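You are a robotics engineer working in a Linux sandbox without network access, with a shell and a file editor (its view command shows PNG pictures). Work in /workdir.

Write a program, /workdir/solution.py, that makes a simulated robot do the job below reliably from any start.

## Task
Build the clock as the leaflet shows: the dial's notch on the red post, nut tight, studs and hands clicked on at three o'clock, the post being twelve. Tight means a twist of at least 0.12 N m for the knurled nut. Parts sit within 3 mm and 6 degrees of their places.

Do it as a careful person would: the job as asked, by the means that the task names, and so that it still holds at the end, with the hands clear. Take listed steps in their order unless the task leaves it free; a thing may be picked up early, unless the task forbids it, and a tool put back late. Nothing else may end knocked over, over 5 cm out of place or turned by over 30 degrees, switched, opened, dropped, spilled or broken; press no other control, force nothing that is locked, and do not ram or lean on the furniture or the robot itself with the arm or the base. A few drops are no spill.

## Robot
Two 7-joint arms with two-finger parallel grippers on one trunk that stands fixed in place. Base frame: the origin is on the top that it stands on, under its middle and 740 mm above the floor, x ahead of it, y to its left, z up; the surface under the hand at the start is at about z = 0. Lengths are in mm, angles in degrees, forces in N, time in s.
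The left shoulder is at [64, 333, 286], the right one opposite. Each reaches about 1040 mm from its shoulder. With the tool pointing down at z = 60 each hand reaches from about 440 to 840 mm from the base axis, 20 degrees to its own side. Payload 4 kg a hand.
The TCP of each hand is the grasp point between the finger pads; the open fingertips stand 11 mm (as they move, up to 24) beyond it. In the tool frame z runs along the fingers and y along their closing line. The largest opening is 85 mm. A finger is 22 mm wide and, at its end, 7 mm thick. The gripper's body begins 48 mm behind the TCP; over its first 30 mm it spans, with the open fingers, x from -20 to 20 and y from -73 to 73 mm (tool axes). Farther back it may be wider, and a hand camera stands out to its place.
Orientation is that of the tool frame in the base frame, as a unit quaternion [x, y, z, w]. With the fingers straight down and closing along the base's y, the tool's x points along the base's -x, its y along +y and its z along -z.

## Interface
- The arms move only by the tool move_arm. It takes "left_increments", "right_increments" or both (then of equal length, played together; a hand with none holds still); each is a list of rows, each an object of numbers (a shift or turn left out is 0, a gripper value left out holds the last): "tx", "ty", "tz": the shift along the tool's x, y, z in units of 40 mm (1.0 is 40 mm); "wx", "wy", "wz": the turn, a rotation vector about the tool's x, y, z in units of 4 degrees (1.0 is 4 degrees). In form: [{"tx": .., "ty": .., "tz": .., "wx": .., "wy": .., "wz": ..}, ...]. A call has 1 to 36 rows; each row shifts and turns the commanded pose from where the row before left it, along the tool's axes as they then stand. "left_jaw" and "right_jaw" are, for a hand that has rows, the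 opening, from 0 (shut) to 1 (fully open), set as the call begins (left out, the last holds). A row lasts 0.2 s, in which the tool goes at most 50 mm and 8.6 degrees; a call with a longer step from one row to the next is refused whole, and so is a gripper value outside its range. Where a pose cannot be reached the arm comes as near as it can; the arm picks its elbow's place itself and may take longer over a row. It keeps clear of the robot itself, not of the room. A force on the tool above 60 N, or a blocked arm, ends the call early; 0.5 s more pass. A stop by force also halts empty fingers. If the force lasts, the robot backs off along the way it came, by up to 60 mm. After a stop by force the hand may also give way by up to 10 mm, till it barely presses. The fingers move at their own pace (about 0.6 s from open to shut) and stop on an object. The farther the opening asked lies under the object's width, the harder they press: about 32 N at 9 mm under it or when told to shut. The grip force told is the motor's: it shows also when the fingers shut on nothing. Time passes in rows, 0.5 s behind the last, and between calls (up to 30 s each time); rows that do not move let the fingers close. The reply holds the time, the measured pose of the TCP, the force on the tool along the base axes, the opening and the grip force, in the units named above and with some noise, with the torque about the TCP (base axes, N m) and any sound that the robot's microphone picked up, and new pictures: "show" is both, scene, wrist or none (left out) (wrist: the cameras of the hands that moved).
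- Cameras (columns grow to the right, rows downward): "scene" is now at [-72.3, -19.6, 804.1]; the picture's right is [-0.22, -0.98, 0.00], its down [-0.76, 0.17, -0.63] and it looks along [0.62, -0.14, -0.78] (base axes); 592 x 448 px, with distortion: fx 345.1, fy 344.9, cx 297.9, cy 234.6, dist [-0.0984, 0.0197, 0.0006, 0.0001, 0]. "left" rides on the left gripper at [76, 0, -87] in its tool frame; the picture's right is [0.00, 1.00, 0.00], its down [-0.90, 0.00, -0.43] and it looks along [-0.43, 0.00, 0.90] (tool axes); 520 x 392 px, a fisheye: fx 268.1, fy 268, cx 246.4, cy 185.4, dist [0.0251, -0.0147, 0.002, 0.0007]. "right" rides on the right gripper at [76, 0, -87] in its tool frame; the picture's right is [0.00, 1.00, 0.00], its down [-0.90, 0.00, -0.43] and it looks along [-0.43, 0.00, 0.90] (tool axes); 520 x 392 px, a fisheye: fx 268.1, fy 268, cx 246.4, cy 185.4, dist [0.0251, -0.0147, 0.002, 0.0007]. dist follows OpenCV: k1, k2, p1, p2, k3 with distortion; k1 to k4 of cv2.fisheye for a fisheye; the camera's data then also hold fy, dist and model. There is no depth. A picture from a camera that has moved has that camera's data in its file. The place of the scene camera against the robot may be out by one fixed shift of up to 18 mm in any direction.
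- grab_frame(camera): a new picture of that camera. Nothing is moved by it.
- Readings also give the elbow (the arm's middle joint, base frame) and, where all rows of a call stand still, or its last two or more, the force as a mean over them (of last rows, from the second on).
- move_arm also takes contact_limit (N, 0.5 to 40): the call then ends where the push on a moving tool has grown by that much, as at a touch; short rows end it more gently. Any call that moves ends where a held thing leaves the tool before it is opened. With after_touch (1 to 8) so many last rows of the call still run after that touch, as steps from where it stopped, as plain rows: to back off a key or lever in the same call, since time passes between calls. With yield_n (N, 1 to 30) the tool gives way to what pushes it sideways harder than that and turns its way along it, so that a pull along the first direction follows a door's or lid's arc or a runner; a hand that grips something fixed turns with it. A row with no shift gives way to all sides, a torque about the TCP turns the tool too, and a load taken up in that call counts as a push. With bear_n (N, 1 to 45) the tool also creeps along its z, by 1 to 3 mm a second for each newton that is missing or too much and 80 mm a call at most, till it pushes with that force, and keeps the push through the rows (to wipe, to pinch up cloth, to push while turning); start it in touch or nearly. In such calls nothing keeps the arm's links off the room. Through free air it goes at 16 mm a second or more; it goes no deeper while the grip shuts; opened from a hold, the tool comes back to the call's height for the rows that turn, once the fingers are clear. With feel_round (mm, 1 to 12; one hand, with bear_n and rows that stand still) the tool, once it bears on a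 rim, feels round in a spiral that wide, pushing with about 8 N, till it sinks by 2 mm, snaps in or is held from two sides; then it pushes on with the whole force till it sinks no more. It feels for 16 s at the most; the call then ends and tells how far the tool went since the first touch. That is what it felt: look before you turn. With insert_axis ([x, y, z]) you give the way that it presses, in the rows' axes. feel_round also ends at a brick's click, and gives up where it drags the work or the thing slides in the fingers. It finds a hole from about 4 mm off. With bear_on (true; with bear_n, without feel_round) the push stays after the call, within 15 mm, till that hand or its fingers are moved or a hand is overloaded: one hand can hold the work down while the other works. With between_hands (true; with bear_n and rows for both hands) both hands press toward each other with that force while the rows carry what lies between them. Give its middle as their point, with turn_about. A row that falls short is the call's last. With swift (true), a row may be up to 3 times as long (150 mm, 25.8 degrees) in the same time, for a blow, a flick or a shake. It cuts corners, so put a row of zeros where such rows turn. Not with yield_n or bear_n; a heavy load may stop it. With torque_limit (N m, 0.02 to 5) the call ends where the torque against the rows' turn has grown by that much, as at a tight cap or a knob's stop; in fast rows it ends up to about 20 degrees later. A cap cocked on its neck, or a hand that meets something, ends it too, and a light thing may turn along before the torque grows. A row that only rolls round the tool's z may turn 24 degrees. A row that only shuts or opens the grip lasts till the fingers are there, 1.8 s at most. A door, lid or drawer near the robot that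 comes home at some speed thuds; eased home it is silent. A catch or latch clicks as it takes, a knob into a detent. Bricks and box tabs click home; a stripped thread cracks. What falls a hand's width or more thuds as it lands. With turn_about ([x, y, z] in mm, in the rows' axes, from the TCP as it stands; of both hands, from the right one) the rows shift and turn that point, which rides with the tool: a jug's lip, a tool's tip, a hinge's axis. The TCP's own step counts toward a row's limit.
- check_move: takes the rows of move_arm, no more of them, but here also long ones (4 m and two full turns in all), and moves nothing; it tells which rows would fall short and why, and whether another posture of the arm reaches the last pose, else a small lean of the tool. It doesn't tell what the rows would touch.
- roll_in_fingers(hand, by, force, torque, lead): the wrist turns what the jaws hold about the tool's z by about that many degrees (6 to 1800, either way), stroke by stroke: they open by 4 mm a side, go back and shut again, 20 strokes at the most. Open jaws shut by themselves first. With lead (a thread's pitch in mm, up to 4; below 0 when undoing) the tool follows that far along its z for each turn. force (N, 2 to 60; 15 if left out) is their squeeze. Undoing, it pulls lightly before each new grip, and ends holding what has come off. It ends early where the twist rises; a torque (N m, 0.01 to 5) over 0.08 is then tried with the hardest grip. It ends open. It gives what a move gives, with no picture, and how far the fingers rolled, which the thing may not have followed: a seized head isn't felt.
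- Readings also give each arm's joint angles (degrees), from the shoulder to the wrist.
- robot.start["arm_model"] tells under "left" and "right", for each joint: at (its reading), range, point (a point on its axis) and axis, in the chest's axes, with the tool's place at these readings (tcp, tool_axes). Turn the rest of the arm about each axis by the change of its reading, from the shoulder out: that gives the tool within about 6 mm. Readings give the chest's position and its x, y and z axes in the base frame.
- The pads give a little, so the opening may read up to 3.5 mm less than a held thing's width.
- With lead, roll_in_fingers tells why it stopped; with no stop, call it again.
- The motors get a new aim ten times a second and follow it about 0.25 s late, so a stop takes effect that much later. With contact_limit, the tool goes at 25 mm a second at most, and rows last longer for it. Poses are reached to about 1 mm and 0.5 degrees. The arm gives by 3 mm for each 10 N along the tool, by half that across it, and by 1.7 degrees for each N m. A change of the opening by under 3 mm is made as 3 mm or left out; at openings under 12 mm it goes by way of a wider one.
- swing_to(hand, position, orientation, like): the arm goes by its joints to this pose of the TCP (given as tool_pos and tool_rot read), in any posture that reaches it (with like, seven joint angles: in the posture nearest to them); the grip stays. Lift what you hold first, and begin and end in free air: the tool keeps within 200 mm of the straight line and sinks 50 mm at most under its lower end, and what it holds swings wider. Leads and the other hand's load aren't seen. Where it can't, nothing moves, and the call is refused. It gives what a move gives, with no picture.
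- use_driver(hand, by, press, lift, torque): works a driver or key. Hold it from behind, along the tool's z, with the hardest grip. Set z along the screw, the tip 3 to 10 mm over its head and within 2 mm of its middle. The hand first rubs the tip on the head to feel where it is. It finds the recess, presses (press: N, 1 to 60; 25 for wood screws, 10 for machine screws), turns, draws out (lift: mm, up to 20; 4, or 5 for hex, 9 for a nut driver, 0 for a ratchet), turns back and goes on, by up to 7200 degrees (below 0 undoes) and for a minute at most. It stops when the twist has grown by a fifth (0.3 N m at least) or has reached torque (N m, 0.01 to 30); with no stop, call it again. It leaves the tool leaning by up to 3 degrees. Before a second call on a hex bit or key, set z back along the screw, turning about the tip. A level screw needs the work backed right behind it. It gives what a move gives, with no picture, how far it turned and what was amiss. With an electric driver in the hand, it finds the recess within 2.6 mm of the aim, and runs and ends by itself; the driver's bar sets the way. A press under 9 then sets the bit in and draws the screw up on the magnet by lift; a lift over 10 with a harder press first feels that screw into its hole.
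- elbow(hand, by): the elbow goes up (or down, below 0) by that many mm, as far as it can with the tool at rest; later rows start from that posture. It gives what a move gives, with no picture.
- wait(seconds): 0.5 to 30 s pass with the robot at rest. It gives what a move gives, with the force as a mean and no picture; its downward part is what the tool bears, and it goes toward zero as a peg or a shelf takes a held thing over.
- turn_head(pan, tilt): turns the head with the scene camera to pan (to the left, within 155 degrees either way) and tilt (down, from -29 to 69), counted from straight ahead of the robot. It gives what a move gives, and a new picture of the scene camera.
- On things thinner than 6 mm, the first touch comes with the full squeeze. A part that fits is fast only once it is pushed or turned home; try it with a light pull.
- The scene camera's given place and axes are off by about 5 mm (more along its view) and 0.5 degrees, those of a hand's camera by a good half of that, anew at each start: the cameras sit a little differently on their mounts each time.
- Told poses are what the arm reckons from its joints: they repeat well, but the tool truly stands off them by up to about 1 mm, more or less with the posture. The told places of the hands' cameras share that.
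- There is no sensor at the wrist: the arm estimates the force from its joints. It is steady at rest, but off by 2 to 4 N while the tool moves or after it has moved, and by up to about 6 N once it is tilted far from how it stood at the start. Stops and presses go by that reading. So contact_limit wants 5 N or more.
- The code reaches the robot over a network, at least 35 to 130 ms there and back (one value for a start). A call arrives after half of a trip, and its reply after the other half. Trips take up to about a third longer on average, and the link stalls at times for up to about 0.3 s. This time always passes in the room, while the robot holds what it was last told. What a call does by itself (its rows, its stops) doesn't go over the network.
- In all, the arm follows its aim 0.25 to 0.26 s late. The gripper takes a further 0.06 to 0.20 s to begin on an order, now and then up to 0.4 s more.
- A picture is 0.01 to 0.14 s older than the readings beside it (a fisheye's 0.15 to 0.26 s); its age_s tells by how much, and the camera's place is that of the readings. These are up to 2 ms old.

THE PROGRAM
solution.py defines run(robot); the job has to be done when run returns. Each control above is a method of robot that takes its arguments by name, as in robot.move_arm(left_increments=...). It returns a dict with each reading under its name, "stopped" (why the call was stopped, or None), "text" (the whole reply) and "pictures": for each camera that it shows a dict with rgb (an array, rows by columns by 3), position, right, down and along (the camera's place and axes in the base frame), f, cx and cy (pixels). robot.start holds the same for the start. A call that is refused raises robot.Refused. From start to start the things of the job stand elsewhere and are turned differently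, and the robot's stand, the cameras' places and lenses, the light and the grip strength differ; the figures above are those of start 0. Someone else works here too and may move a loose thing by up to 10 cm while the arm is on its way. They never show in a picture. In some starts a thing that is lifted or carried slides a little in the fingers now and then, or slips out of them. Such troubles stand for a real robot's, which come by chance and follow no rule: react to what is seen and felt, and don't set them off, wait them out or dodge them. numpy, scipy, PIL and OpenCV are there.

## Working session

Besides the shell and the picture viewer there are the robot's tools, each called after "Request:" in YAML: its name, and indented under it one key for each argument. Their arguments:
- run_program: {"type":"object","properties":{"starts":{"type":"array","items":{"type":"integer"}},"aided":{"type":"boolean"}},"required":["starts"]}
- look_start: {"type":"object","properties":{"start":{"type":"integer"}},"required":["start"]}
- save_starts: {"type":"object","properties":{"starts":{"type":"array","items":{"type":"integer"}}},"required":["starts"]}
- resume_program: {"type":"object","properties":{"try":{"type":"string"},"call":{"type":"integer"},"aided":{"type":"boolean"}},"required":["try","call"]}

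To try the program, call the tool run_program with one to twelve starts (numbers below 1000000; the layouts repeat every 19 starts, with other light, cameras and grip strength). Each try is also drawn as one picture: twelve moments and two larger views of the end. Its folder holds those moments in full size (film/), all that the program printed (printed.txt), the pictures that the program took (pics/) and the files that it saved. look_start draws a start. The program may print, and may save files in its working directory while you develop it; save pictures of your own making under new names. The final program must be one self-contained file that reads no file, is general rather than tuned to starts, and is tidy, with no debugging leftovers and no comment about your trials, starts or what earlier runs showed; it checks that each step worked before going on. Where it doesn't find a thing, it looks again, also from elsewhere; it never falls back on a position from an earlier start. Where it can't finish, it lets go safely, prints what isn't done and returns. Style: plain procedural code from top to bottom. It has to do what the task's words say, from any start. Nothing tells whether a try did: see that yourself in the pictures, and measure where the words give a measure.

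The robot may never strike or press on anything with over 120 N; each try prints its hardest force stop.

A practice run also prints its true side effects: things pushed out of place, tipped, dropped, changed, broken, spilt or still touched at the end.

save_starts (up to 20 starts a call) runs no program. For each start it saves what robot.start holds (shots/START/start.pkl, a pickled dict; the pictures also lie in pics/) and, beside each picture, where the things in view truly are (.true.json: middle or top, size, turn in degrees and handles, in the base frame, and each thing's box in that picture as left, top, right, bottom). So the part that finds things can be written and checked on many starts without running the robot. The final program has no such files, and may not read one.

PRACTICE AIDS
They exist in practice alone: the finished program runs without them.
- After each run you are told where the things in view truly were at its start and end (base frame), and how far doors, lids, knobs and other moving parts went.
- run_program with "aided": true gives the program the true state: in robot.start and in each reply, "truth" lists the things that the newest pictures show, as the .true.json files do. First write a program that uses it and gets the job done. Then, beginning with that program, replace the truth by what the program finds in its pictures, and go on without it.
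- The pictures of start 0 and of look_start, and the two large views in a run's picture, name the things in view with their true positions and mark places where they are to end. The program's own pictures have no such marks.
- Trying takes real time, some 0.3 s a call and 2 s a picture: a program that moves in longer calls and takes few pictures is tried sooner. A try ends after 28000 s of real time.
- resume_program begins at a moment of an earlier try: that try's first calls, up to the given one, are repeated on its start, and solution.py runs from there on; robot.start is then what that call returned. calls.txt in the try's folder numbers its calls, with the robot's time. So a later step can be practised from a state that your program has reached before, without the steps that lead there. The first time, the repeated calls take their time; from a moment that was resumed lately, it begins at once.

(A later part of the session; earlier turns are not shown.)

```bash
cd /workdir; cat src/e_grasp.py src/f_dial.py
```

```text
# ---------------------------------------------------------------- picking up and putting down

# How far along the fingers' width a small part may be taken from their middle, the best first.
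SLIDES = (0, -3, 3, -5, 5, -7, 7, -11, 11, -16, 16, -22, 22)


def fixed_obstacles(with_hands=True):
    """Points along the upper edges of the fixtures, the jig and what is built on it."""
    blocks = [BOARD, RACK, BAR] + [(*rest[:4], 24) for rest in HAND_RESTS if with_hands]
    on_board = [box(half_x, half_y, z, spacing=2) + [x, y, 0, 0, 0] for x, y, half_x, half_y, z in blocks]
    on_jig = [box(86, 86, 14), JIG_RIM, ring(3.5, 69, middle=(RED_POST_RADIUS, 0))]
    if "movement" in known["fitted"]:
        on_jig += [ring(8, 71), ring(2, SHAFT_TOP)]
    if "dial" in known["fitted"]:
        on_jig += [ring(DIAL_RADIUS, 61, count=120)] + [ring(6, 69, middle=HOLE_RADIUS * heading(way)[:2]) for way in known["studded"]]
    return np.vstack([to_base(known["board"], np.vstack(on_board)[:, :3]), to_base(known["jig"], np.vstack(on_jig)[:, :3])])


def brass_around(views, place, reach):
    """Points on the tops of the brass things round a place: where all views that see a point show brass."""
    brass, sighted = True, False
    for view in views:
        top, seen, points = top_view(view, brassiness(view), place, 15, reach, 1.0)
        brass, sighted = brass & ((top > 0.24) | ~seen), sighted | seen
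    solid = cv2.morphologyEx((brass & sighted).astype(np.uint8), cv2.MORPH_OPEN, np.ones((4, 4), np.uint8))
    return points[cv2.dilate(solid, np.ones((3, 3), np.uint8)) > 0] + 4.5 * UP


def clearance(points, position, rotation, inner, opening):
    """The least distance of these points from the gripper, its fingers anywhere between two openings."""
    x, y, z = ((points - position) @ rotation).T
    back, half = tip_reach(inner) - z, opening / 2
    half_x = np.interp(back, [20, 37, 48, 85, 100, 115], [11, 14, 20, 20, 38, 48])
    half_y = np.interp(back, [10, 18, 37, 48, 85, 100, 115], [half + 7.5, half + 14, half + 19, half + 33, 64 + half / 5, 64, 50])
    between = np.minimum(inner / 2 - np.abs(y), 68 - back)
    return float(np.min(np.max([np.abs(x) - half_x, np.abs(y) - half_y, between, -back], 0), initial=50))


def choose_grasp(kind, place, loose, yaws=range(0, 360, 10), slides=SLIDES, leans=range(0, -31, -6), usable=lambda grip: True):
    """The freest grasp of a part for which usable(grip) holds, as a grip with the tool's pose and the room round it; or None.

    With a slide of over 8 mm the fingers come down beside the part and move in sideways, nudging loose things off.
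    A washer that lies flat is too thin for the fingers' ends, and is pinched lightly with their corners."""
    width, slant, options = PARTS[kind]["width"], turn(turn(UP * place[3]) @ [*place[4:], 0]), []
    on_rest = kind in HANDS and place[2] == HAND_RESTS[0][4]
    fixed, loose = (points[np.hypot(*(points - place[:3]).T[:2]) < 170] for points in (fixed_obstacles(not on_rest), loose))
    depths, squeeze = (-1.5,) if on_rest else PARTS[kind]["tips"], PARTS[kind]["squeeze"]
    if kind in WASHERS and place[2] != BAR[4]:
        leans, depths, slides, squeeze = (-61, -54), (0,), (-7.2,), 2.1
    for lean in leans:
        for (rank, tips), yaw, slide in product(enumerate(depths), yaws, slides):
            rotation, entry = downward(yaw, lean), (slide - 5 * np.sign(slide)) * (abs(slide) > 8 and width < 30)
            position = (place[:3] + (tips + 11 * np.sin(np.radians(abs(lean)))) * UP + (slide - entry) * heading(yaw)
                        - tip_reach(width) * rotation[:, 2])
            grip = dict(kind=kind, lean=lean, yaw=yaw - place[3], offset=(place[:3] - position) @ rotation, tips=tips,
                        entry=entry * heading(yaw), squeeze=squeeze)
            position, rotation = grip["pose"] = place[:3] + slant @ (position - place[:3]), slant @ rotation
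            if not reachable(position, rotation) or not usable(grip):
                continue
            high, crowd = (points[points[:, 2] > place[2] + tips] for points in (fixed, loose))
            for spare in (13, 10) if kind == "movement" else (10, 7, 4.5):
                room = clearance(np.vstack([high, crowd]), position + grip["entry"], rotation, width, width + spare)
                if entry:
                    room = min(room, clearance(high, position, rotation, width, width + spare))
                merit = (min(room, 3) + 2 * min(room, 1) - 0.15 * abs(slide - slides[0]) - 2 * bool(entry) + 0.25 * spare
                         - 2.5 * rank - 0.002 * abs(roll_of(yaw, place) - roll_now()))
                options.append((merit, dict(grip, room=room, opening=width + spare)))
        if any(grip["room"] > 0 for _, grip in options):
            break
    return max(options, key=lambda option: option[0])[1] if options else None


def holding(grip):
    return -5 < gap() - PARTS[grip["kind"]]["width"] < 2.5 and known["reply"]["right_grip_force"] > 0.6


def loose_around(kind, place, views):
    """Points on the other brass things that lie round a part."""
    width = PARTS[kind]["width"]
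    brass = brass_around(views, place, 130 if kind.endswith("washer") else 60 + width / 4)
    own = -2.5 if kind.endswith("rubber washer") else 5.5 if kind == "lying stud" else 2.5
    return brass[np.hypot(*(brass - place[:3]).T[:2]) > width / 2 + own]


def pick_up(grip, place):
    """Takes a part as planned, after a last look at it. False where it has moved or didn't come along."""
    kind, (position, rotation), part = grip["kind"], grip["pose"], PARTS[grip["kind"]]
    travel(position + 32 * UP, yaw_of(rotation), grip["lean"], height=pose()[0][2], jaw=grip["opening"])
    seen, share = measure(kind, [look()], place, 0.0)
    log("  last look", seen - place, share)
    if share < 0.24 or apart(seen, place) > 2.5:
        return False
    error = at(seen - place, 0) / 2
    resting = grip["tips"] == 0
    if approach(position + error + grip["entry"] + resting * 3 * UP, rotation, limit=6) and grip["entry"].any():
        shift(-grip["entry"], step=2, contact_limit=8)
    if resting:
        if shift(-5.5 * UP, step=0.8, contact_limit=5)["stopped"]:
            shift(-UP, still=1)
    if pose()[0][2] < position[2] + (4.5 if kind.startswith("propped") else 2.5):
        grip["offset"] = (place[:3] + error - pose()[0]) @ pose()[1] * [1, 0, 1]
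        set_jaw(part["width"] - grip["squeeze"])
    if not holding(grip):
        set_jaw(grip["opening"])
    shift(34 * UP, step=8)
    known["misses"] = 0 if holding(grip) else known["misses"] + 1
    return holding(grip)


def drag_clear(kind, place, loose):
    """Drags a washer or a hand under the shut fingertips to where it has room."""
    points = np.vstack([fixed_obstacles(), loose])
    points = points[(points[:, 2] > min(place[2], 57) + 2) & (np.hypot(*(points - place[:3]).T[:2]) < 250)]

    def merit(stroke):
        rooms = [np.hypot(*(points - place[:3] - part * stroke).T[:2]).min(initial=50) for part in np.linspace(0.2, 1, 6)]
        edge = to_local(known["board"], place[:3] + stroke)[1] + BOARD[3] - 25
        return 3 * min(min(rooms) - PARTS[kind]["width"] / 2, 2) + rooms[-1] / 4 + min(edge, 0) - np.linalg.norm(stroke) / 20

    stroke = max((far * heading(way) for far in (25, 45, 70) for way in range(0, 360, 15)), key=merit)
    position = place[:3] + (PARTS[kind]["outline"][0, 2] + tip_reach(0)) * UP + 4 * heading(angle_of(stroke))
    yaw = max(bearing(place) + np.arange(90, 271, 15), key=lambda yaw: min(clearance(points, position, downward(yaw), 0, 0), 5)
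              + min(clearance(points, position + stroke, downward(yaw), 0, 0), 5))
    log("  drag", stroke, merit(stroke), yaw)
    travel(position + 35 * UP, yaw, height=pose()[0][2], jaw=0)
    if approach(position + 6 * UP, downward(yaw), (14, 0), limit=5):
        shift(-14 * UP, step=1, contact_limit=5)
    shift(stroke, step=4, bear_n=6)
    known["aim"]["right"] = pose()
    shift(35 * UP, step=8)
    known["lost at"] = place[:3] + stroke / 2


def take(kind, grip, place, loose):
    """Picks a part up, or drags a flat one out of a tight spot first. False where it isn't in the fingers."""
    log("  grasp", grip and ({key: np.round(value, 1).tolist() for key, value in grip.items() if key not in ("kind", "pose")}, yaw_of(grip["pose"][1])))
    if kind.endswith(WASHERS + HANDS) and (grip is None or grip["tips"] >= 0):
        tight = grip is None or not known["dragged"] and (grip["room"] < 1 or known["misses"] > 0)
        known["dragged"] = tight
        if tight:
            drag_clear(kind, place, loose)
            return False
    if grip is None:
        raise Trouble("the %s is out of reach" % kind)
    return pick_up(grip, place)


def check_grip(grip, view):
    """Measures how far the held part has slid along the fingers' width, and how far a hand has turned."""
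    (position, rotation), kind = view["tool"], grip["kind"]
    place = np.r_[position + rotation @ grip["offset"], yaw_of(rotation) - grip["yaw"]]
    layer, outline, along = PARTS[kind]["layer"], PARTS[kind]["outline"], heading(yaw_of(rotation))
    if kind != "movement":
        view = dict(view, free=np.ones_like(view["free"]))
        outline = outline[10:] if kind in HANDS else outline[np.abs(np.cos(np.radians(outline[:, 3] - grip["yaw"]))) > 0.7]
    if kind == "rubber washer":
        outline = outline * [0.95, 0.95, 1, 1, 1]

    def moved(values):
        return place + np.r_[values[0] * along, values[1]]

    image, turns = layer(view), range(-12, 13, 2) if kind in HANDS else [0]
    start = max(product(np.arange(-7, 7.1, 0.5), turns), key=lambda values: contrast(view, image, outline, moved(values)))
    values, share = fit([view], layer, lambda view, values: draw(view, outline, moved(values)), start, [3, 6 * (kind in HANDS)], (3, 2, 2))
    log("  in hand", kind, values, share, "true", true_offset(place) @ along)
    if share > 0.3:
        doubt = {"movement": 0.0, "rubber washer": 2.5, "hour hand": 0.0, "minute hand": 0.0}.get(kind, 1.0)
        seen = moved(values * [np.clip((abs(values[0]) - doubt) / 3, 0.25, 1), 1])
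        grip["offset"], grip["yaw"] = (seen[:3] - position) @ rotation, yaw_of(rotation) - seen[3]


def seating(grip, seat, ways, margin=0):
    """The tool's pose that puts the held part at a seat, turned one of these ways, both in the clock's axes; or None."""
    for way in ways:
        rotation = downward(known["jig"][3] + way + grip["yaw"], grip["lean"])
        position = to_base(known["jig"], seat) - rotation @ grip["offset"]
        if reachable(position, rotation, margin):
            return position, rotation
    return None


def carry_aside(grip, roll):
    """Carries the held part low over the board to beside the jig, and checks the grip there against the plain board."""
    here, jig = known["aim"]["right"][0], known["jig"]
    far = apart(here, jig)
    aside = at(jig, TRAVEL_Z) + (min(far, 170) * heading(angle_of(here - jig[:3])) if far > 100 else 170 * heading(known["board"][3]))
    if far > 170:
        travel(at(aside, here[2]), bearing(aside) + roll, grip["lean"], height=here[2], still=0)
    if holding(grip):
        travel(aside, bearing(aside) + roll, grip["lean"])
    if holding(grip):
        check_grip(grip, look())


def bring_over(grip, seat, ways):
    """Carries the held part over its seat and measures the jig there. Gives the pose that seats it, or None where it was lost."""
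    for attempt in range(4):
        goal = seating(grip, seat, ways, 6) or seating(grip, seat, ways)
        if goal is None:
            raise Trouble("the seat of the %s is out of reach" % grip["kind"])
        if attempt == 0:
            carry_aside(grip, roll_of(yaw_of(goal[1]), goal[0]))
        if holding(grip):
            travel(at(goal[0], TRAVEL_Z), yaw_of(goal[1]), grip["lean"])
        if not holding(grip):
            return None
        if not track_jig(look()):
            find_jig_again(grip["lean"])
            continue
        way = min(ways, key=lambda way: abs(wrap(known["jig"][3] + way + grip["yaw"] - yaw_of(goal[1]))))
        better = seating(grip, seat, [way], -8)
        if better is not None and apart(better[0], goal[0]) < 12:
            return better
    raise Trouble("the jig doesn't stay in its place")


def fetch(name, hints, seat, ways):
    """Finds a part, picks it up and brings it over its seat. Gives the grip and the pose that seats it, or None."""
    kind, place, views = find(name, hints)
    loose, hints[:] = loose_around(kind, place, views), [place]
    if kind != name:
        hints[:] = [turn_over(kind, place, loose)]
        return None
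    round_part = not PARTS[name]["turns"]
    yaws = np.arange(0, 360, 10) if round_part else place[3] + np.arange(0, 360, 180 if name in HANDS else 90)
    slides = {"movement": (0, -6, 6, -12, 12), "hour hand": (0,), "minute hand": (0,)}.get(name, SLIDES)
    grip = choose_grasp(kind, place, loose, yaws, slides,
                        usable=lambda grip: seating(dict(grip, yaw=grip["yaw"] * (not round_part)), seat, ways, 10))
    if not take(kind, grip, place, loose):
        return None
    hints.clear()
    if round_part:
        grip["yaw"] = 0.0
    goal = bring_over(grip, seat, ways)
    return None if goal is None else (grip, *goal)


def let_go(grip, spare, z):
    """Opens the fingers a little and lifts the tool to the height z."""
    set_jaw(PARTS[grip["kind"]]["width"] + spare)
    move(at(known["aim"]["right"][0], z), step=8, still=2)


# ---------------------------------------------------------------- the dial

PINCH_DEPTH = 20.0


def notch_way(view, dial):
    """The direction from the dial's middle to its red notch."""
    rim = np.array([[at(dial, dial[2] + 6) + radius * heading(way) for way in range(360)] for radius in (76, 78, 80, 82)])
    return float(uniform_filter1d(sample(redness(view), project(view, rim)).mean(0), 11, mode="wrap").argmax())


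def sight_dial(guess):
    """Looks at the dial on its pedestal; gives its place, the yaw pointing to its notch."""
    for z in (170, 230):
        travel(at(guess, z) - 85 * heading(bearing(guess)), bearing(guess) + 180, min(lean_for(guess), -20), jaw=85)
        view = look()
        place, _ = match(view, brightness(view), guess, guess[2] + 6, 110, 2, rimmed(9, disc(DIAL_RADIUS, 70)), 95)[0]
        place, _ = fit_place([view], brightness, ring(84.7, 6, 6, count=72), np.r_[at(place, guess[2]), 0], [10, 10, 0, 0], (8, 4))
        place, share = fit_place([view], brightness, dial_outline(), np.r_[place[:3], notch_way(view, place)], [3, 3, 0, 5])
        log("  dial", place, share)
        if share > 0.7:
            return place
    raise Trouble("the dial is not on its pedestal")


def spin_dial(middle, top, angle, yaw, lean):
    """Turns the dial about its middle by the friction of the open fingertips; yaw is the tool's at half the angle."""
    def touching(part, z):
        rotation = downward(yaw + (part - 0.5) * angle, lean)
        return at(middle, z) - rotation @ [-11, 0, tip_reach(85)], rotation

    travel(touching(0, top + 25)[0], yaw - angle / 2, lean, jaw=85)
    if np.linalg.norm(pose()[0] - touching(0, top + 25)[0]) > 12:
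        raise Trouble("the dial is out of reach")
    move(*touching(0, top + 7), step=10)
    move(*touching(0, top - 8), step=1.5, contact_limit=5)
    z = (pose()[0] + pose()[1] @ [-11, 0, tip_reach(85)])[2] - 4
    move(*touching(0, z), step=2, still=1)
    follow("right", [touching(part, z) for part in np.linspace(0.1, 1, 10)], swing=5, still=1)
    move(*touching(1, top + 30), step=10)


def pinching(way, tilt):
    """Tool pointing along way and down by tilt, one finger above the other, its camera on the left."""
    along, side = heading(way) * np.cos(np.radians(tilt)) - UP * np.sin(np.radians(tilt)), heading(way + 90)
    return np.c_[side, np.cross(along, side), along]


def wedge_gap(angle):
    """The opening at which fingers that stand at this angle to the dial touch both of its faces."""
    return (6 + PINCH_DEPTH * np.sin(np.radians(angle))) / np.cos(np.radians(angle))


def rim_pose(dial, way, lifted):
    """The tool's pose at the near rim while the dial is tipped by lifted over the far edge of its pedestal."""
    rotation, opening = pinching(way, 40 - lifted), wedge_gap(40 - 2 * lifted)
    corner = dial[:3] + 35 * heading(way) - 120 * pinching(way, lifted)[:, 2]
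    return corner + rotation @ [0, opening / 2, PINCH_DEPTH - tip_reach(opening)], rotation


def pinch_way(dial):
    """The direction to pinch the dial in that keeps the gripper farthest from the jig."""
    def room(way):
        return min(clearance(obstacles, *rim_pose(dial, way, lifted), 0, wedge_gap(40 - 2 * lifted) + 8) for lifted in (0, 10, 20))

    obstacles, straight = fixed_obstacles(), known["board"][3] + 180
    log("  pinch rooms", [round(room(straight + angle)) for angle in range(-30, 16, 5)])
    return straight + max(range(-30, 16, 5), key=lambda angle: min(room(straight + angle), 8) - abs(angle + 20) / 50)


def lift_dial(dial, way):
    """Wedges the fingers on the dial's rim, tips it until they lie flat on it, and lifts it. False where it stays behind."""
    position, rotation = rim_pose(dial, way, 0)
    travel(at(dial, 150) - 120 * heading(way), way - 90)
    before = position - 40 * rotation[:, 2]
    if not arrive([(before + 60 * UP, rotation), (before, rotation)], jaw=wedge_gap(40) + 8):
        raise Trouble("the dial is out of reach")
    if move(position, rotation, step=5, contact_limit=8, still=1)["stopped"] and np.linalg.norm(pose()[0] - position) > 4:
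        move(before, rotation, step=10)
        return False
    set_jaw(0)
    follow("right", [rim_pose(dial, way, lifted) for lifted in np.linspace(2, 20, 10)], step=10, still=2)
    shift(40 * UP, step=8)
    return holding_dial()


def holding_dial():
    return 2 < gap() < 9


def return_dial(dial, way):
    """Lets the pinched dial down on its pedestal again."""
    position, rotation = rim_pose(dial, way, 20)
    arrive([(at(pose()[0], max(pose()[0][2], TRAVEL_Z)), pose()[1]), (position + 60 * UP, rotation)], step=20, swing=4)
    approach(position, rotation, (12, 0), limit=5)
    set_jaw(12)
    follow("right", [rim_pose(dial, way, lifted) for lifted in np.linspace(18, 0, 10)], step=10, jaw=wedge_gap(40) + 8)
    position, rotation = known["aim"]["right"]
    arrive([(position - 40 * rotation[:, 2], rotation), (at(position - 40 * rotation[:, 2], 150), rotation)], step=10)
    arrive([(at(dial, 170) - 120 * heading(way), downward(way - 90))], jaw=85)


def lay_dial(dial, way):
    """Carries the pinched dial over the shaft and lowers it there, its notch at the red post.

    False where its hole misses the shaft; it is then still held."""
    def carrying(middle, z, way, tilt):
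        return at(middle, z) - pinching(way, tilt) @ [0, -3, DIAL_RADIUS - PINCH_DEPTH + tip_reach(6)], pinching(way, tilt)

    jig = known["jig"]
    final = way + wrap(jig[3] - dial[3])
    arrive([carrying(dial, TRAVEL_Z, way, 20), carrying(jig, TRAVEL_Z, final, 8)], step=20, swing=4)
    if holding_dial():
        approach(*carrying(jig, 65, final, 8), (33, 27, 22, 0), limit=5)
    log("  dial lowered to", (pose()[0] - carrying(jig, 0, final, 8)[0]))
    if holding_dial() and (pose()[0] - carrying(jig, 0, final, 8)[0])[2] > 80.5:
        return False
    set_jaw(18)
    shift(-35 * heading(final), step=3, contact_limit=10)
    arrive([(known["aim"]["right"][0] + 80 * UP, known["aim"]["right"][1])])
    arrive([(at(jig, 190) - 60 * heading(final), downward(final - 90))], jaw=85)
    return True


def dial_on_jig():
    """Measures the dial on the jig from two sides: its place, and its tilt about x and y."""
    jig, views = known["jig"], []
    for roll in (130, 230) if roll_now() < 180 else (230, 130):
        travel(at(jig, 150) - 10 * heading(bearing(jig) + roll), bearing(jig) + roll, jaw=85)
        views.append(look())
    start = np.r_[at(jig, SEAT["dial"] + 3), jig[3], 0, 0]
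    dial, _ = fit_place(views, brightness, ring(84.7, 6, 6, count=72), start, [5, 5, 5, 0, 4, 4], (14, 8, 4))
    dial, share = fit_place(views, brightness, dial_outline(), np.r_[dial[:3], notch_way(views[0], dial), dial[4:]], [3, 3, 3, 5, 3, 3])
    log("  dial on jig", dial - np.r_[jig, 0, 0], share)
    if share < 0.6 or apart(dial, jig) > 6:
        raise Trouble("the dial is not on the shaft")
    return dial


def fit_dial():
    """Turns the dial on its pedestal so that it arrives notch to post, carries it over and sees that it lies flat."""
    dial = to_base(known["board"], PEDESTAL)
    for _ in range(20):
        dial = sight_dial(dial)
        way, jig = pinch_way(dial), known["jig"]
        final = known["board"][3] + wrap(jig[3] - known["board"][3], 90) + 180 - 27
        missing = wrap(jig[3] - (final - way) - dial[3])
        log("  dial way", way, "final", final, "missing", missing)
        if abs(missing) > 6:
            spin_dial(dial, dial[2] + 6, np.clip(missing / 0.95, -72, 72), bearing(dial) + 180, min(lean_for(dial), -15))
        elif sight_jig() and lift_dial(dial, way):
            if lay_dial(dial, way):
                break
            return_dial(dial, way)
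    else:
        raise Trouble("the dial could not be brought onto the shaft")
    for attempt in range(5):
        dial, jig = dial_on_jig(), known["jig"]
        off = wrap(jig[3] - dial[3])
        if abs(dial[2] - SEAT["dial"]) < 2 and np.hypot(*dial[4:]) < 2 and abs(off) < 3:
            known["jig"] = np.r_[dial[:2], 0, dial[3]]
            return
        yaw = min((jig[3], jig[3] + 180), key=lambda yaw: abs(roll_of(yaw, jig) - 180))
        spin_dial(jig, dial[2] + 6, off + np.sign(off) * (1 + attempt), yaw, -8)
    raise Trouble("the dial doesn't lie flat with its notch on the post")
```

```bash
cd /workdir; cat src/g_steps.py src/h_turn.py src/y_run.py src/zdev.py; cat build.py drop.py lg3.sh
```

```text
# ---------------------------------------------------------------- the other parts, in the leaflet's order

BUSH = ring(4, BUSH_TOP, 18.5, count=20)
FREE_WAYS = (0, 180, 90, 270, 45, 135, 225, 315)


def across(way):
    """The tool's yaw across a direction of the clock, the one of the two that suits the wrist better."""
    return min(known["jig"][3] + way + np.array([90, -90]), key=lambda yaw: abs(roll_of(yaw, known["jig"]) - 180))


def height_at(name, seat, way=0.0):
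    """Measures a part that stands over its seat, from where the tool is: its place, and the share of its outline."""
    view = look()
    track_jig(view)
    place = np.r_[to_base(known["jig"], seat), known["jig"][3] + way]
    turns = np.arange(-14, 15, 2) if name in HANDS else [0]
    start = clearest(name, view, [place + [0, 0, rise, angle] for rise in range(-1, 20) for angle in turns])
    seen, share = measure(name, [view], start, 3.0, 0.4)
    log("  height", name, seen - place, share)
    return seen - place, share


def fit_movement():
    hints, seat = [], [0, 0, SEAT["movement"]]
    for _ in range(6):
        fetched = fetch("movement", hints, seat, (0, 90, 180, 270))
        if fetched is None:
            continue
        grip, position, rotation = fetched
        if approach(position + 9 * UP, rotation):
            shift(-11 * UP, step=1.5, contact_limit=6)
        log("  movement at", pose()[0] - position)
        let_go(grip, 12, 100)
        jig = known["jig"]
        views = close_views(at(jig, SEAT["movement"]))
        track_jig(views[0])
        jig = known["jig"]
        body, share = fit_place(views, darkness, box(28.3, 28.3, 16, 9), np.r_[at(jig, SEAT["movement"] + 2), jig[3]], [3, 3, 4, 4], (7, 4, 3, 2))
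        shaft, _ = fit_place(views, yellowness, BUSH, np.r_[at(body, 0), 0], [2, 2, 0, 0])
        log("  movement seat", body - jig, share, shaft - jig)
        if share > 0.6 and apart(body, jig) < 2 and body[2] < SEAT["movement"] + 1 and apart(shaft, jig) < 2.5:
            known["rim"] = JIG_RIM - np.r_[to_local(jig, shaft[:3]), 0, 0]
            known["jig"] = np.r_[shaft[:3], jig[3]]
            return
        hints[:] = [body]
    raise Trouble("the movement doesn't sit in the jig")


def thread_on(name, hints):
    """Lowers a washer or the nut over the shaft and lets go of it. False where it never got to the shaft."""
    seat = [0, 0, SEAT[name]]
    ways = sorted(FREE_WAYS, key=lambda way: abs(roll_of(known["jig"][3] + way, known["jig"]) - 180))
    fetched = fetch(name, hints, seat, ways)
    for attempt in range(4):
        if fetched is None:
            return False
        grip, position, rotation = fetched
        last = SEAT[name] + 1.3 - min(grip["tips"], 0)
        approach(position + (last - SEAT[name]) * UP, rotation, np.array([SHAFT_TOP + 9, SHAFT_TOP + 3, 79.5, 72.5, last]) - last, limit=5)
        reached = SEAT[name] + pose()[0][2] - position[2]
        log("  threaded to", reached, pose()[0] - position)
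        if holding(grip) and name != "rubber washer" and (75 if name == "nut" else BUSH_TOP - 2) < reached < 80:
            feel_in(8)
            reached = SEAT[name] + pose()[0][2] - position[2]
        if reached < 80 or not holding(grip) or attempt == 3:
            break
        goal = bring_over(grip, seat, ways)
        fetched = None if goal is None else (grip, *goal)
    let_go(grip, 10, 115)
    return True


def washer_seated(name):
    """Presses a washer down the shaft, and feels how high it stands over the surface round it. False where there is none."""
    thickness = PARTS[name]["outline"][0, 2]
    for roll in (180, 130, 230, 90):
        sight_jig()
        jig, yaw = known["jig"], bearing(known["jig"]) + roll
        step = press_home(jig, yaw, 0, 11, SEAT[name], 5) - press_home(jig, yaw, 0, 30, SEAT[name], 5)
        log("  washer step", step)
        if step < thickness + 1.3:
            return step > thickness / 2
    raise Trouble("the %s is stuck on the shaft" % name)


def fit_washer(name):
    hints = []
    for _ in range(16):
        if thread_on(name, hints) and washer_seated(name):
            return
    raise Trouble("the %s isn't on the shaft" % name)


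def screw_down():
    """Rolls the nut down its thread until it resists with more than the twist asked for. False where it never does."""
    for _ in range(7):
        sight_jig()
        approach(at(known["jig"], SEAT["nut"] + 4 + tip_reach(16)), known["aim"]["right"][1], (16, 8, 0))
        reply = command("roll_in_fingers", hand="right", by=1800, force=20, torque=0.18, lead=0.75)
        known["aim"]["right"] = pose()
        move(at(pose()[0], 118), step=8, still=2)
        if "torque asked" in str(reply["stopped"]):
            return True
    return False


def fit_nut():
    hints = []
    for _ in range(12):
        if not thread_on("nut", hints):
            continue
        error, share = height_at("nut top", [0, 0, SEAT["nut"]])
        if share > 0.4 and error[2] < 10 and screw_down():
            error, share = height_at("nut top", [0, 0, SEAT["nut"]])
            if error[2] < 2.5:
                return
    raise Trouble("the nut isn't tight")


def snapped():
    """Whether more parts have clicked on, and not popped off again, than had been counted before."""
    return known["clicks"] > known["counted"]


def feel_in(push):
    """Feels the held part off a rim and into its seat."""
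    shift(STILL, still=3, bear_n=push, feel_round=2.5, insert_axis=[float(value) for value in -UP @ pose()[1]])
    known["aim"]["right"] = pose()


def push_down(lowest, most):
    """Pushes down step by step, giving way sideways, until something clicks, the force is too much or the tool is at its lowest."""
    rest = force()
    for _ in range(16):
        load = force() - rest
        if snapped() or load[2] > most or pose()[0][2] < lowest:
            break
        shift(at(np.clip(0.15 * load, -0.8, 0.8), -2.5), still=1)


def lower_in(position, rotation, lifts):
    """Lowers the held part to just over the pose that seats it. False where it stays on the rim of its seat."""
    known["counted"] = known["clicks"]
    approach(position + 2 * UP, rotation, lifts, limit=5)
    log("  lowered to", pose()[0] - position)
    if 3.5 < pose()[0][2] - position[2] < 8:
        feel_in(9)
        log("  felt to", pose()[0] - position)
    return pose()[0][2] - position[2] <= 3.5


def press_home(point, yaw, lean, opening, top, most=40):
    """Presses on a part with the fingertips, either side of what stands in its middle, until it clicks or resists.

    Gives how far above the part's proper top they got to."""
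    rotation, known["counted"] = downward(yaw, lean), known["clicks"]
    position = at(point, top) - tip_reach(opening) * rotation[:, 2]
    start = max(position[2] + 22, 113)
    travel(at(position, start), yaw, lean, height=pose()[0][2], jaw=opening)
    approach(position, rotation, (start - position[2], start - position[2] - 3, 0), limit=6)
    if most < 8 and pose()[0][2] > position[2] + 6:
        feel_in(8)
    push_down(position[2] - 3, most)
    rest = pose()[0][2] - position[2]
    log("  pressed to", pose()[0] - position, force(), snapped())
    move(at(position, start + 3), step=8)
    set_jaw(26)
    return rest


def place_part(name, hints, seat, ways, lifts):
    """Fetches a stud or a hand and lowers it into its seat. Gives the grip and the pose that seats it, or None.

    Where it won't go in, it is laid on the board, so that the seat and the part can be looked at afresh."""
    fetched = fetch(name, hints, seat, ways)
    for attempt in range(3):
        if fetched is None or lower_in(*fetched[1:], lifts):
            return fetched
        grip = fetched[0]
        goal = bring_over(grip, seat, ways) if attempt < 2 else None
        fetched = None if goal is None else (grip, *goal)
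    shift(30 * UP, step=8)
    hints[:] = [to_base(known["jig"], seat), lay_down(grip, grip["lean"])]
    return None


def fit_stud(way):
    hints, seat = [], HOLE_RADIUS * heading(way) + SEAT["stud"] * UP
    for _ in range(16):
        placed = place_part("stud", hints, seat, way + np.array(FREE_WAYS[:2] if way == 0 else FREE_WAYS), (16, 10, 5, 0))
        if placed is None:
            continue
        grip, position, _ = placed
        push_down(position[2] - 1.5, 22)
        log("  pushed to", pose()[0] - position, force(), snapped())
        let_go(grip, 8, 115)
        if not snapped():
            press_stud(way)
        if snapped():
            known["studded"].append(way)
            return
        hints[:] = [to_base(known["jig"], seat)]
    raise Trouble("a stud isn't clicked in")


def press_stud(way):
    """Presses on the stud in a hole with the shut fingers, turned so that they miss the red post."""
    point = to_base(known["jig"], HOLE_RADIUS * heading(way))
    yaw = bearing(point) + 180 if way else across(way)
    press_home(point, yaw, lean_for(point), 0, SEAT["stud"] + 8, 32)


def fit_studs():
    for way in sorted((0, 90, 180, 270), key=lambda way: way == spare_hole()):
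        fit_stud(way)
    for way in known["studded"]:
        if known["clicks"] < 4:
            sight_jig()
            press_stud(way)
    if known["clicks"] < 4:
        raise Trouble("a stud has come loose")


def turn_hand(grip, seat, way, error):
    """Takes a hand that sits on the shaft by its hub, and turns it back by what it is off."""
    position, rotation = seating(dict(grip, offset=grip["offset"] * UP), seat, [way], -15)
    travel(at(position, 130), yaw_of(rotation) + error[3], jaw=22)
    approach(position + 1.5 * UP, known["aim"]["right"][1], limit=6)
    set_jaw(PARTS[grip["kind"]]["width"] - 3)
    move(known["aim"]["right"][0], rotation, swing=3, still=1)
    let_go(grip, 10, 130)


def set_hand(grip, seat, way):
    """Turns a hand that sits loose on the shaft to its hour, and presses it home. False where it doesn't click."""
    presses = 0
    for _ in range(7):
        error, share = height_at(grip["kind"], seat, way)
        if snapped() and share > 0.5 and abs(error[3]) > 6:
            raise Trouble("the %s has clicked on askew" % grip["kind"])
        if snapped():
            return True
        if share < 0.4 or error[2] > 4 or presses == 2:
            break
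        if abs(error[3]) > 2.5:
            turn_hand(grip, seat, way, error)
        else:
            presses += 1
            press_home(known["jig"], across(way), 0, 14, seat[2] + 5.5)
    return False


def fit_hand(name):
    hints, seat, way = [], [0, 0, SEAT[name]], -90 if name == "hour hand" else 0
    for _ in range(16):
        placed = place_part(name, hints, seat, [way], np.array([SHAFT_TOP + 8, SHAFT_TOP + 2.5, SEAT[name] + 2]) - SEAT[name] - 2)
        if placed is None:
            continue
        let_go(placed[0], 10, 130)
        if set_hand(placed[0], seat, way):
            return
        hints[:] = [to_base(known["jig"], seat)]
    raise Trouble("the %s isn't clicked on" % name)


# ---------------------------------------------------------------- parts that lie wrong

def spare_hole():
    """The way of the hole that studs are stood up in, and which is filled last: towards the rack, and not at the post."""
    return min((90, 180, 270), key=lambda way: abs(wrap(known["jig"][3] + way - known["board"][3] + 30)))


def free_spot(grip, lean, rolls, middle, view):
    """The tool's pose that sets the held part down on a free patch of the board, and that patch.

    middle is the point of the part that is to come 7 mm over the board."""
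    board, options = known["board"], []
    obstacles = np.vstack([fixed_obstacles(), brass_around([view], to_base(board, [230, -40, 0]), 170)[::3]])
    middle = grip["offset"] + middle @ downward(grip["yaw"], grip["lean"])
    for u, v, roll in product(range(130, 200, 15), range(-110, 21, 15), rolls):
        point = to_base(board, [u, v, BOARD[4] + 7])
        rotation = downward(bearing(point) + roll, lean)
        position = point - rotation @ middle
        free = np.hypot(*(obstacles - point).T[:2]).min() - (40 if grip["kind"].endswith("hand") else 22)
        room = min(clearance(obstacles, position, rotation, 12, 24), free)
        options.append((min(room, 10) - abs(v + 50) / 100 - abs(roll - rolls[0]) / 30, room, position, rotation, point))
    best = max(options, key=lambda option: option[0])
    log("  free spot", best[1], to_local(board, best[4]), yaw_of(best[3]) - board[3])
    return best[2:]


def lay_down(grip, lean):
    """Sets the held part down on the board with the tool at this lean; gives the point where it lies.

    A hand that stays level is laid so that there is room to turn it over; one that is turned is stood on its tip."""
    rolls, middle = (105, 117, 90, 75), 4 * UP
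    if grip["kind"].endswith("hand") and lean == grip["lean"]:
        rolls, middle = [(255 + grip["yaw"]) % 360], np.array([20, 0, 4])
    elif grip["kind"].endswith("hand"):
        middle = np.array([PARTS[grip["kind"]]["size"] - 7.5, 0, 1])
    travel(to_base(known["board"], [210, -40, 170]), known["board"][3] + 90)
    position, rotation, point = free_spot(grip, lean, rolls, middle, look())
    travel(position + 35 * UP, yaw_of(rotation), lean)
    if holding(grip):
        approach(position - 1.5 * UP, rotation, (14, 7, 0), limit=5)
        set_jaw(PARTS[grip["kind"]]["width"] + 4)
        set_jaw(PARTS[grip["kind"]]["width"] + 10)
        shift(30 * UP, step=6)
    return at(point, BOARD[4])


def stand_stud(grip):
    """Turns a stud that was picked up lying, and drops its pin into the dial's nearest hole; gives that point."""
    seat = HOLE_RADIUS * heading(spare_hole()) + SEAT["stud"] * UP
    upright = dict(kind="stud", lean=-86, yaw=0.0, offset=grip["offset"] + 6 * UP @ grip["pose"][1] + [-4, 0, 0])
    rotation = downward(bearing(to_base(known["jig"], seat)) + 108, upright["lean"])
    travel(to_base(known["jig"], seat + 25 * UP) - rotation @ upright["offset"], yaw_of(rotation), upright["lean"])
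    if holding(grip):
        view = look()
        track_jig(view)
        check_grip(upright, view)
        position = to_base(known["jig"], seat) - rotation @ upright["offset"]
        lower_in(position, rotation, (14, 8, 5, 0))
        log("  stood at", pose()[0] - position)
        set_jaw(20)
        shift(30 * UP, step=6)
    return to_base(known["jig"], seat)


def turn_over(kind, place, loose):
    """Takes a part that lies wrong a step towards lying right, or moves it to where there is room for that.

    A stud or a nut gets a quarter turn; a hand on its back is swung past the upright. Gives the place to look for it at afterwards."""
    if kind.endswith("washer"):
        drag_clear(kind, place, loose)
        return place
    if kind.endswith("hand"):
        grip = kind.startswith("upturned") and choose_grasp(kind, place, loose, place[3:4], (8,), (28,), lambda grip: apart(
            grip["pose"][0] + grip["pose"][1] @ CAMERA, known["jig"]) > 135)
        plain = choose_grasp(kind, place, loose, place[3] + np.array([0, 180]), (0,))
    else:
        grip = choose_grasp(kind, place, loose, place[3] + np.arange(0, 360, PARTS[kind]["turns"] or 10), (-7, -6, -8))
        plain = choose_grasp(kind, place, loose)
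    turning = grip and grip["room"] > (1 if kind.endswith("hand") else -0.5)
    if not take(kind, grip if turning else plain, place, loose):
        return place
    if not turning:
        return lay_down(plain, plain["lean"])
    return stand_stud(grip) if kind == "lying stud" else lay_down(grip, -84 if kind.endswith("hand") else -66)


# ---------------------------------------------------------------- the job

STEPS = [("movement", fit_movement), ("rubber washer", lambda: fit_washer("rubber washer")), ("dial", fit_dial),
         ("brass washer", lambda: fit_washer("brass washer")), ("nut", fit_nut), ("studs", fit_studs),
         ("hour hand", lambda: fit_hand("hour hand")), ("minute hand", lambda: fit_hand("minute hand"))]


def survey():
    """Moves the left arm out of the way, brings the right one into its working posture and measures the bench."""
    move([330, 220, 380], hand="left")
    take_posture()
    find_board()
    find_jig()
    measure_board()


def withdraw():
    """Sets down on the board whatever the hand still holds, and takes the hand away from the clock."""
    known["aim"]["right"] = pose()
    move(at(pose()[0], max(pose()[0][2], TRAVEL_Z)), step=8)
    if "board" not in known:
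        return
    if gap() > 2 and known["reply"]["right_grip_force"] > 2:
        patch = to_base(known["board"], [160, -40, TRAVEL_Z])
        move(patch)
        move(at(patch, 15), step=5, contact_limit=6)
        set_jaw(gap() + 10)
        move(patch, step=8)
    travel(to_base(known["board"], [200, 0, 280]), known["board"][3] + 45, jaw=85)


def run(robot):
    known.clear()
    known.update(robot=robot, reply=robot.start, clicks=0, counted=0, misses=0, dragged=False, fitted=[], studded=[], mount={"right": np.zeros(6), "scene": np.zeros(6)})
    known["aim"] = {hand: pose(hand) for hand in ("left", "right")}
    try:
        survey()
        for name, step in STEPS:
            step()
            known["fitted"].append(name)
        print("The clock is built.")
    except (Trouble, robot.Refused) as trouble:
        print("Stopped: %s. Not done: %s." % (trouble, ", ".join(name for name, _ in STEPS if name not in known["fitted"])))
    try:
        withdraw()
    except (Trouble, robot.Refused) as trouble:
        print("The hand could not be withdrawn: %s." % trouble)
# ---- development hooks
import pickle as _pk, sys as _sys
np.set_printoptions(linewidth=200, suppress=True, precision=2)
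_look, _command, _print = look, command, print
_log = open("log.txt", "w")
def log(*a): _print(*a, file=_log, flush=True)
def print(*a): log(*a); _print(*a)
def _state(): return {k: x for k, x in known.items() if k not in ("robot", "reply")}
def _truth(r):
    if "truth" in r: known["truth"] = r["truth"]
def tru(name):
    return [t for t in known.get("truth", []) if t["name"] == name]
def look(camera="right"):
    r = known["robot"].grab_frame(camera=camera); _truth(r)
    v = view_of(r["pictures"][camera], camera)
    n = known["npic"] = known.get("npic", 0) + 1
    d = {k: x for k, x in v.items() if k not in ("image", "free")}
    known["ncall"] = known.get("ncall", 0) + 1
    d["known"] = _state()
    d["who"] = [_sys._getframe(i).f_code.co_name for i in (1, 2)]
    _pk.dump(d, open("v%03d.pkl" % n, "wb"))
    log("   [%d] pic %d %s %s" % (known["ncall"], n, camera, d["who"]))
    if "truth" in r: open("truth.txt", "a").write("pic %d: %s\n" % (n, "; ".join("%s %s y%s t%s" % (t["name"], t["centre"], t["yaw"], t["tilt"]) for t in r["truth"] if t["name"] not in ("leaflet", "clock work board"))))
    return v
def command(name, **a):
    known["ncall"] = known.get("ncall", 0) + 1
    r = _command(name, **a)
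    h = "left" if ("left_increments" in a or a.get("hand") == "left") else "right"
    opts = {k.replace("_increments", "").replace("contact_limit", "cl"): (len(x) if k.endswith("increments") else (round(x, 2) if isinstance(x, float) else x)) for k, x in a.items() if k not in ("position", "orientation", "like") and x is not None}
    extra = {k: x for k, x in r.items() if not k.startswith(("left", "right", "chest", "head", "stopped")) and k not in ("text", "pictures", "t", "stopped", "truth")}
    e = pose(h)[0] - known["aim"][h][0]
    log("   [%d] t%.0f %s%s p%s e%s F%s g%s/%s %s %s" % (known["ncall"], r["t"], "" if name == "move_arm" else name, str(opts).replace("'", ""), r[h + "_tool_pos"], np.round(e, 1), r[h + "_ft_force"], r[h + "_finger_gap"], r[h + "_grip_force"], (r["stopped"] or "")[:250], str(extra)[:500] if extra else ""))
    open("texts.txt", "a").write("[%d] %s\n" % (known["ncall"], r["text"]))
    return r
def mark(label):
    _pk.dump(_state(), open("state_%s.pkl" % label, "wb")); log("== mark", label, "call", known.get("ncall", 0))
def begin(robot, path=None):
    known.update(robot=robot, reply=robot.start, clicks=0, counted=0, misses=0, dragged=False, fitted=[], studded=[], mount={c: np.zeros(6) for c in ("left", "right", "scene")})
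    known["aim"] = {h: pose(h) for h in ("left", "right")}
    _truth(robot.start)
    if path:
        known.update(_pk.loads(path))
def true_offset(place):
    T = [np.array(t["centre"]) - place[:3] for t in known.get("truth", [])]
    return min(T, key=lambda d: np.hypot(*d[:2]) + 0.3 * abs(d[2] - 5)) if T else np.zeros(3)
"""build.py exp.py [run label|picNo]: solution.py = src + dev hooks + experiment"""
import sys,glob,pickle
s=''.join(open(f).read() for f in sorted(glob.glob('/workdir/src/[a-y]_*.py')))
if len(sys.argv)>1:
    s+='\n'+open('/workdir/src/zdev.py').read()
    st=None
    if len(sys.argv)>2:
        R=glob.glob(f'/workdir/runs/{sys.argv[2]}')[0]
        d=pickle.load(open(f'{R}/v{int(sys.argv[3]):03d}.pkl','rb'))['known'] if sys.argv[3].isdigit() else pickle.load(open(f'{R}/state_{sys.argv[3]}.pkl','rb'))
        d.pop('aim',None); d.pop('truth',None)
        st=pickle.dumps(d); print('resume at call',d['ncall'])
    s+=f'\nSTATE={st!r}\n'+open(sys.argv[1]).read()
open('/workdir/solution.py','w').write(s.rstrip('\n')+'\n')
compile(s,'solution.py','exec')
_bo=bring_over
RNG=np.random.RandomState()
DROPS={}
def bring_over(grip, seat, ways):
    if DROPS.get(grip['kind']):
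        how=DROPS[grip['kind']].pop(0)
        here,jig=pose()[0],known['jig']; far=apart(here,jig); d=heading(angle_of(here-jig[:3])) if far>100 else heading(known['board'][3])
        if how=='low' and far>175: p=at(jig,here[2])+d*RNG.uniform(170,far)
        elif how=='dial': p=at(jig,125)+d*RNG.uniform(25,70)
        elif how=='mid': p=at(jig,125)+d*RNG.uniform(90,160)
        else: p=at(jig,RNG.uniform(80,125))+d*min(far,170)
        moving=how!='high' and apart(here,p)>50
        travel(p+moving*45*d, yaw_of(pose()[1]), grip['lean'], height=p[2])
        move(p-moving*15*d,step=16,jaw=PARTS[grip['kind']]['width']+10,still=2); known['lost at']=pose()[0]
        look(); T=tru({'movement':'clock movement','nut':'knurled nut','stud':'hour stud'}.get(grip['kind'],grip['kind']))
        T=min(T,key=lambda t:apart(t['centre'],p)) if T else None
        log('DROP',grip['kind'],how,T and (np.round(to_local(known['board'],T['centre'])),T['centre'],T['tilt']))
        return None
    return _bo(grip, seat, ways)
def run(robot):
    begin(robot,STATE)
    RNG.seed(int(abs(robot.start['right_tool_pos'][0]*10)))
    DROPS.update({k:list(v) for k,v in PLAN.items()})
    import traceback
    try:
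        if STATE is None: survey(); mark('survey')
        for name, step in STEPS[:LAST]:
            if name in known['fitted']: continue
            step(); known["fitted"].append(name); mark(name.replace(' ','_'))
        print('all done')
    except Trouble as trouble:
        print("Stopped:", trouble, known['fitted'])
    except Exception:
        print(traceback.format_exc()[-900:])
    withdraw()
#!/bin/bash
# compact recovery log
./lg.sh "$@" | grep "DROP\|found\|grasp\|drag\|threaded\|Stopped\|mark\|left the\|candidates\|heard" | grep -v snap | sed "s/'offset'.*'tips'/'tips'/; s/'entry'.*'room'/'room'/; s/'//g; s/  */ /g; s/\(\.[0-9][0-9]\)[0-9]*/\1/g" | cut -c1-${W:-150}
```

```bash
cd /workdir; cat full.py; python build.py full.py; cat lg.sh lg2.sh; cat final.py
```

```text
def run(robot):
    begin(robot,STATE)
    import traceback
    try:
        if STATE is None: survey(); mark('survey')
        for name, step in STEPS:
            if name in known['fitted']: continue
            step(); known["fitted"].append(name); mark(name.replace(' ','_'))
        print('all done')
    except Trouble as trouble:
        print("Stopped:", trouble, known['fitted'])
    except Exception:
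        print(traceback.format_exc()[-900:])
    withdraw()
#!/bin/bash
# lg.sh run [from-regex] [to-regex] : the log without plain moves
f=runs/$1/log.txt
sed -n "/${2:-.}/,/${3:-zzzz}/p" $f | grep -v "^   \[[0-9]*\] t[0-9]* {right: [0-9]*\(, right_jaw: [0-9.]*\)\?} .*g[0-9./]*  *$" | grep -v "^   \[[0-9]*\] pic" | sed 's/; the commanded pose is now the measured one//; s/stopped in row \([0-9]*\) (right hand)/STOP\1/; s/the right tool went since the first touch/went/' | cut -c1-${W:-190}
#!/bin/bash
# lg2.sh run [from] [to]: only the measurements and the stops
./lg.sh "$@" | grep -v "cl: [0-9]*} .*g[0-9./]*  *$" | grep -v "^  track\|^  candidates" | sed 's/: the force on the tool changed.*//; s/insert_axis: \[[^]]*\]//' 
"""final.py: solution.py = src without the development log lines"""
import glob,re,ast
s=''.join(open(f).read() for f in sorted(glob.glob('/workdir/src/[a-y]_*.py')))
s=''.join(l for l in s.splitlines(True) if not re.match(r'\s*log\(',l))
assert 'log(' not in s.replace('np.log(','') and 'true_offset' not in s and 'truth' not in s
s=re.sub(r'\n{4,}','\n\n\n',s).rstrip('\n')+'\n'
open('/workdir/solution.py','w').write(s)
tree=ast.parse(s)
# unused locals / unknown names
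import builtins
top={n.name for n in tree.body if isinstance(n,(ast.FunctionDef,ast.ClassDef))}
for n in tree.body:
    if isinstance(n,ast.Assign):
        top|={x.id for t in n.targets for x in ast.walk(t) if isinstance(x,ast.Name)}
    if isinstance(n,(ast.Import,ast.ImportFrom)): top|={a.asname or a.name for a in n.names}
loads={x.id for x in ast.walk(tree) if isinstance(x,ast.Name) and isinstance(x.ctx,ast.Load)}
print('unused top:',top-loads-{'run'})
for f in tree.body:
    if isinstance(f,ast.FunctionDef):
        st={x.id for x in ast.walk(f) if isinstance(x,ast.Name) and isinstance(x.ctx,ast.Store)}|{x.arg for x in ast.walk(f) if isinstance(x,ast.arg)}|{x.name for x in ast.walk(f) if isinstance(x,(ast.FunctionDef,ast.ExceptHandler)) and x is not f and x.name}
        ld={x.id for x in ast.walk(f) if isinstance(x,ast.Name) and isinstance(x.ctx,ast.Load)}
        un=st-ld-{'_'}; bad=ld-st-top-set(dir(builtins))
        if un or bad: print(f.name,'unused',un,'unknown',bad)
print(len(s.splitlines()),'lines; longest',max(map(len,s.splitlines())))
```

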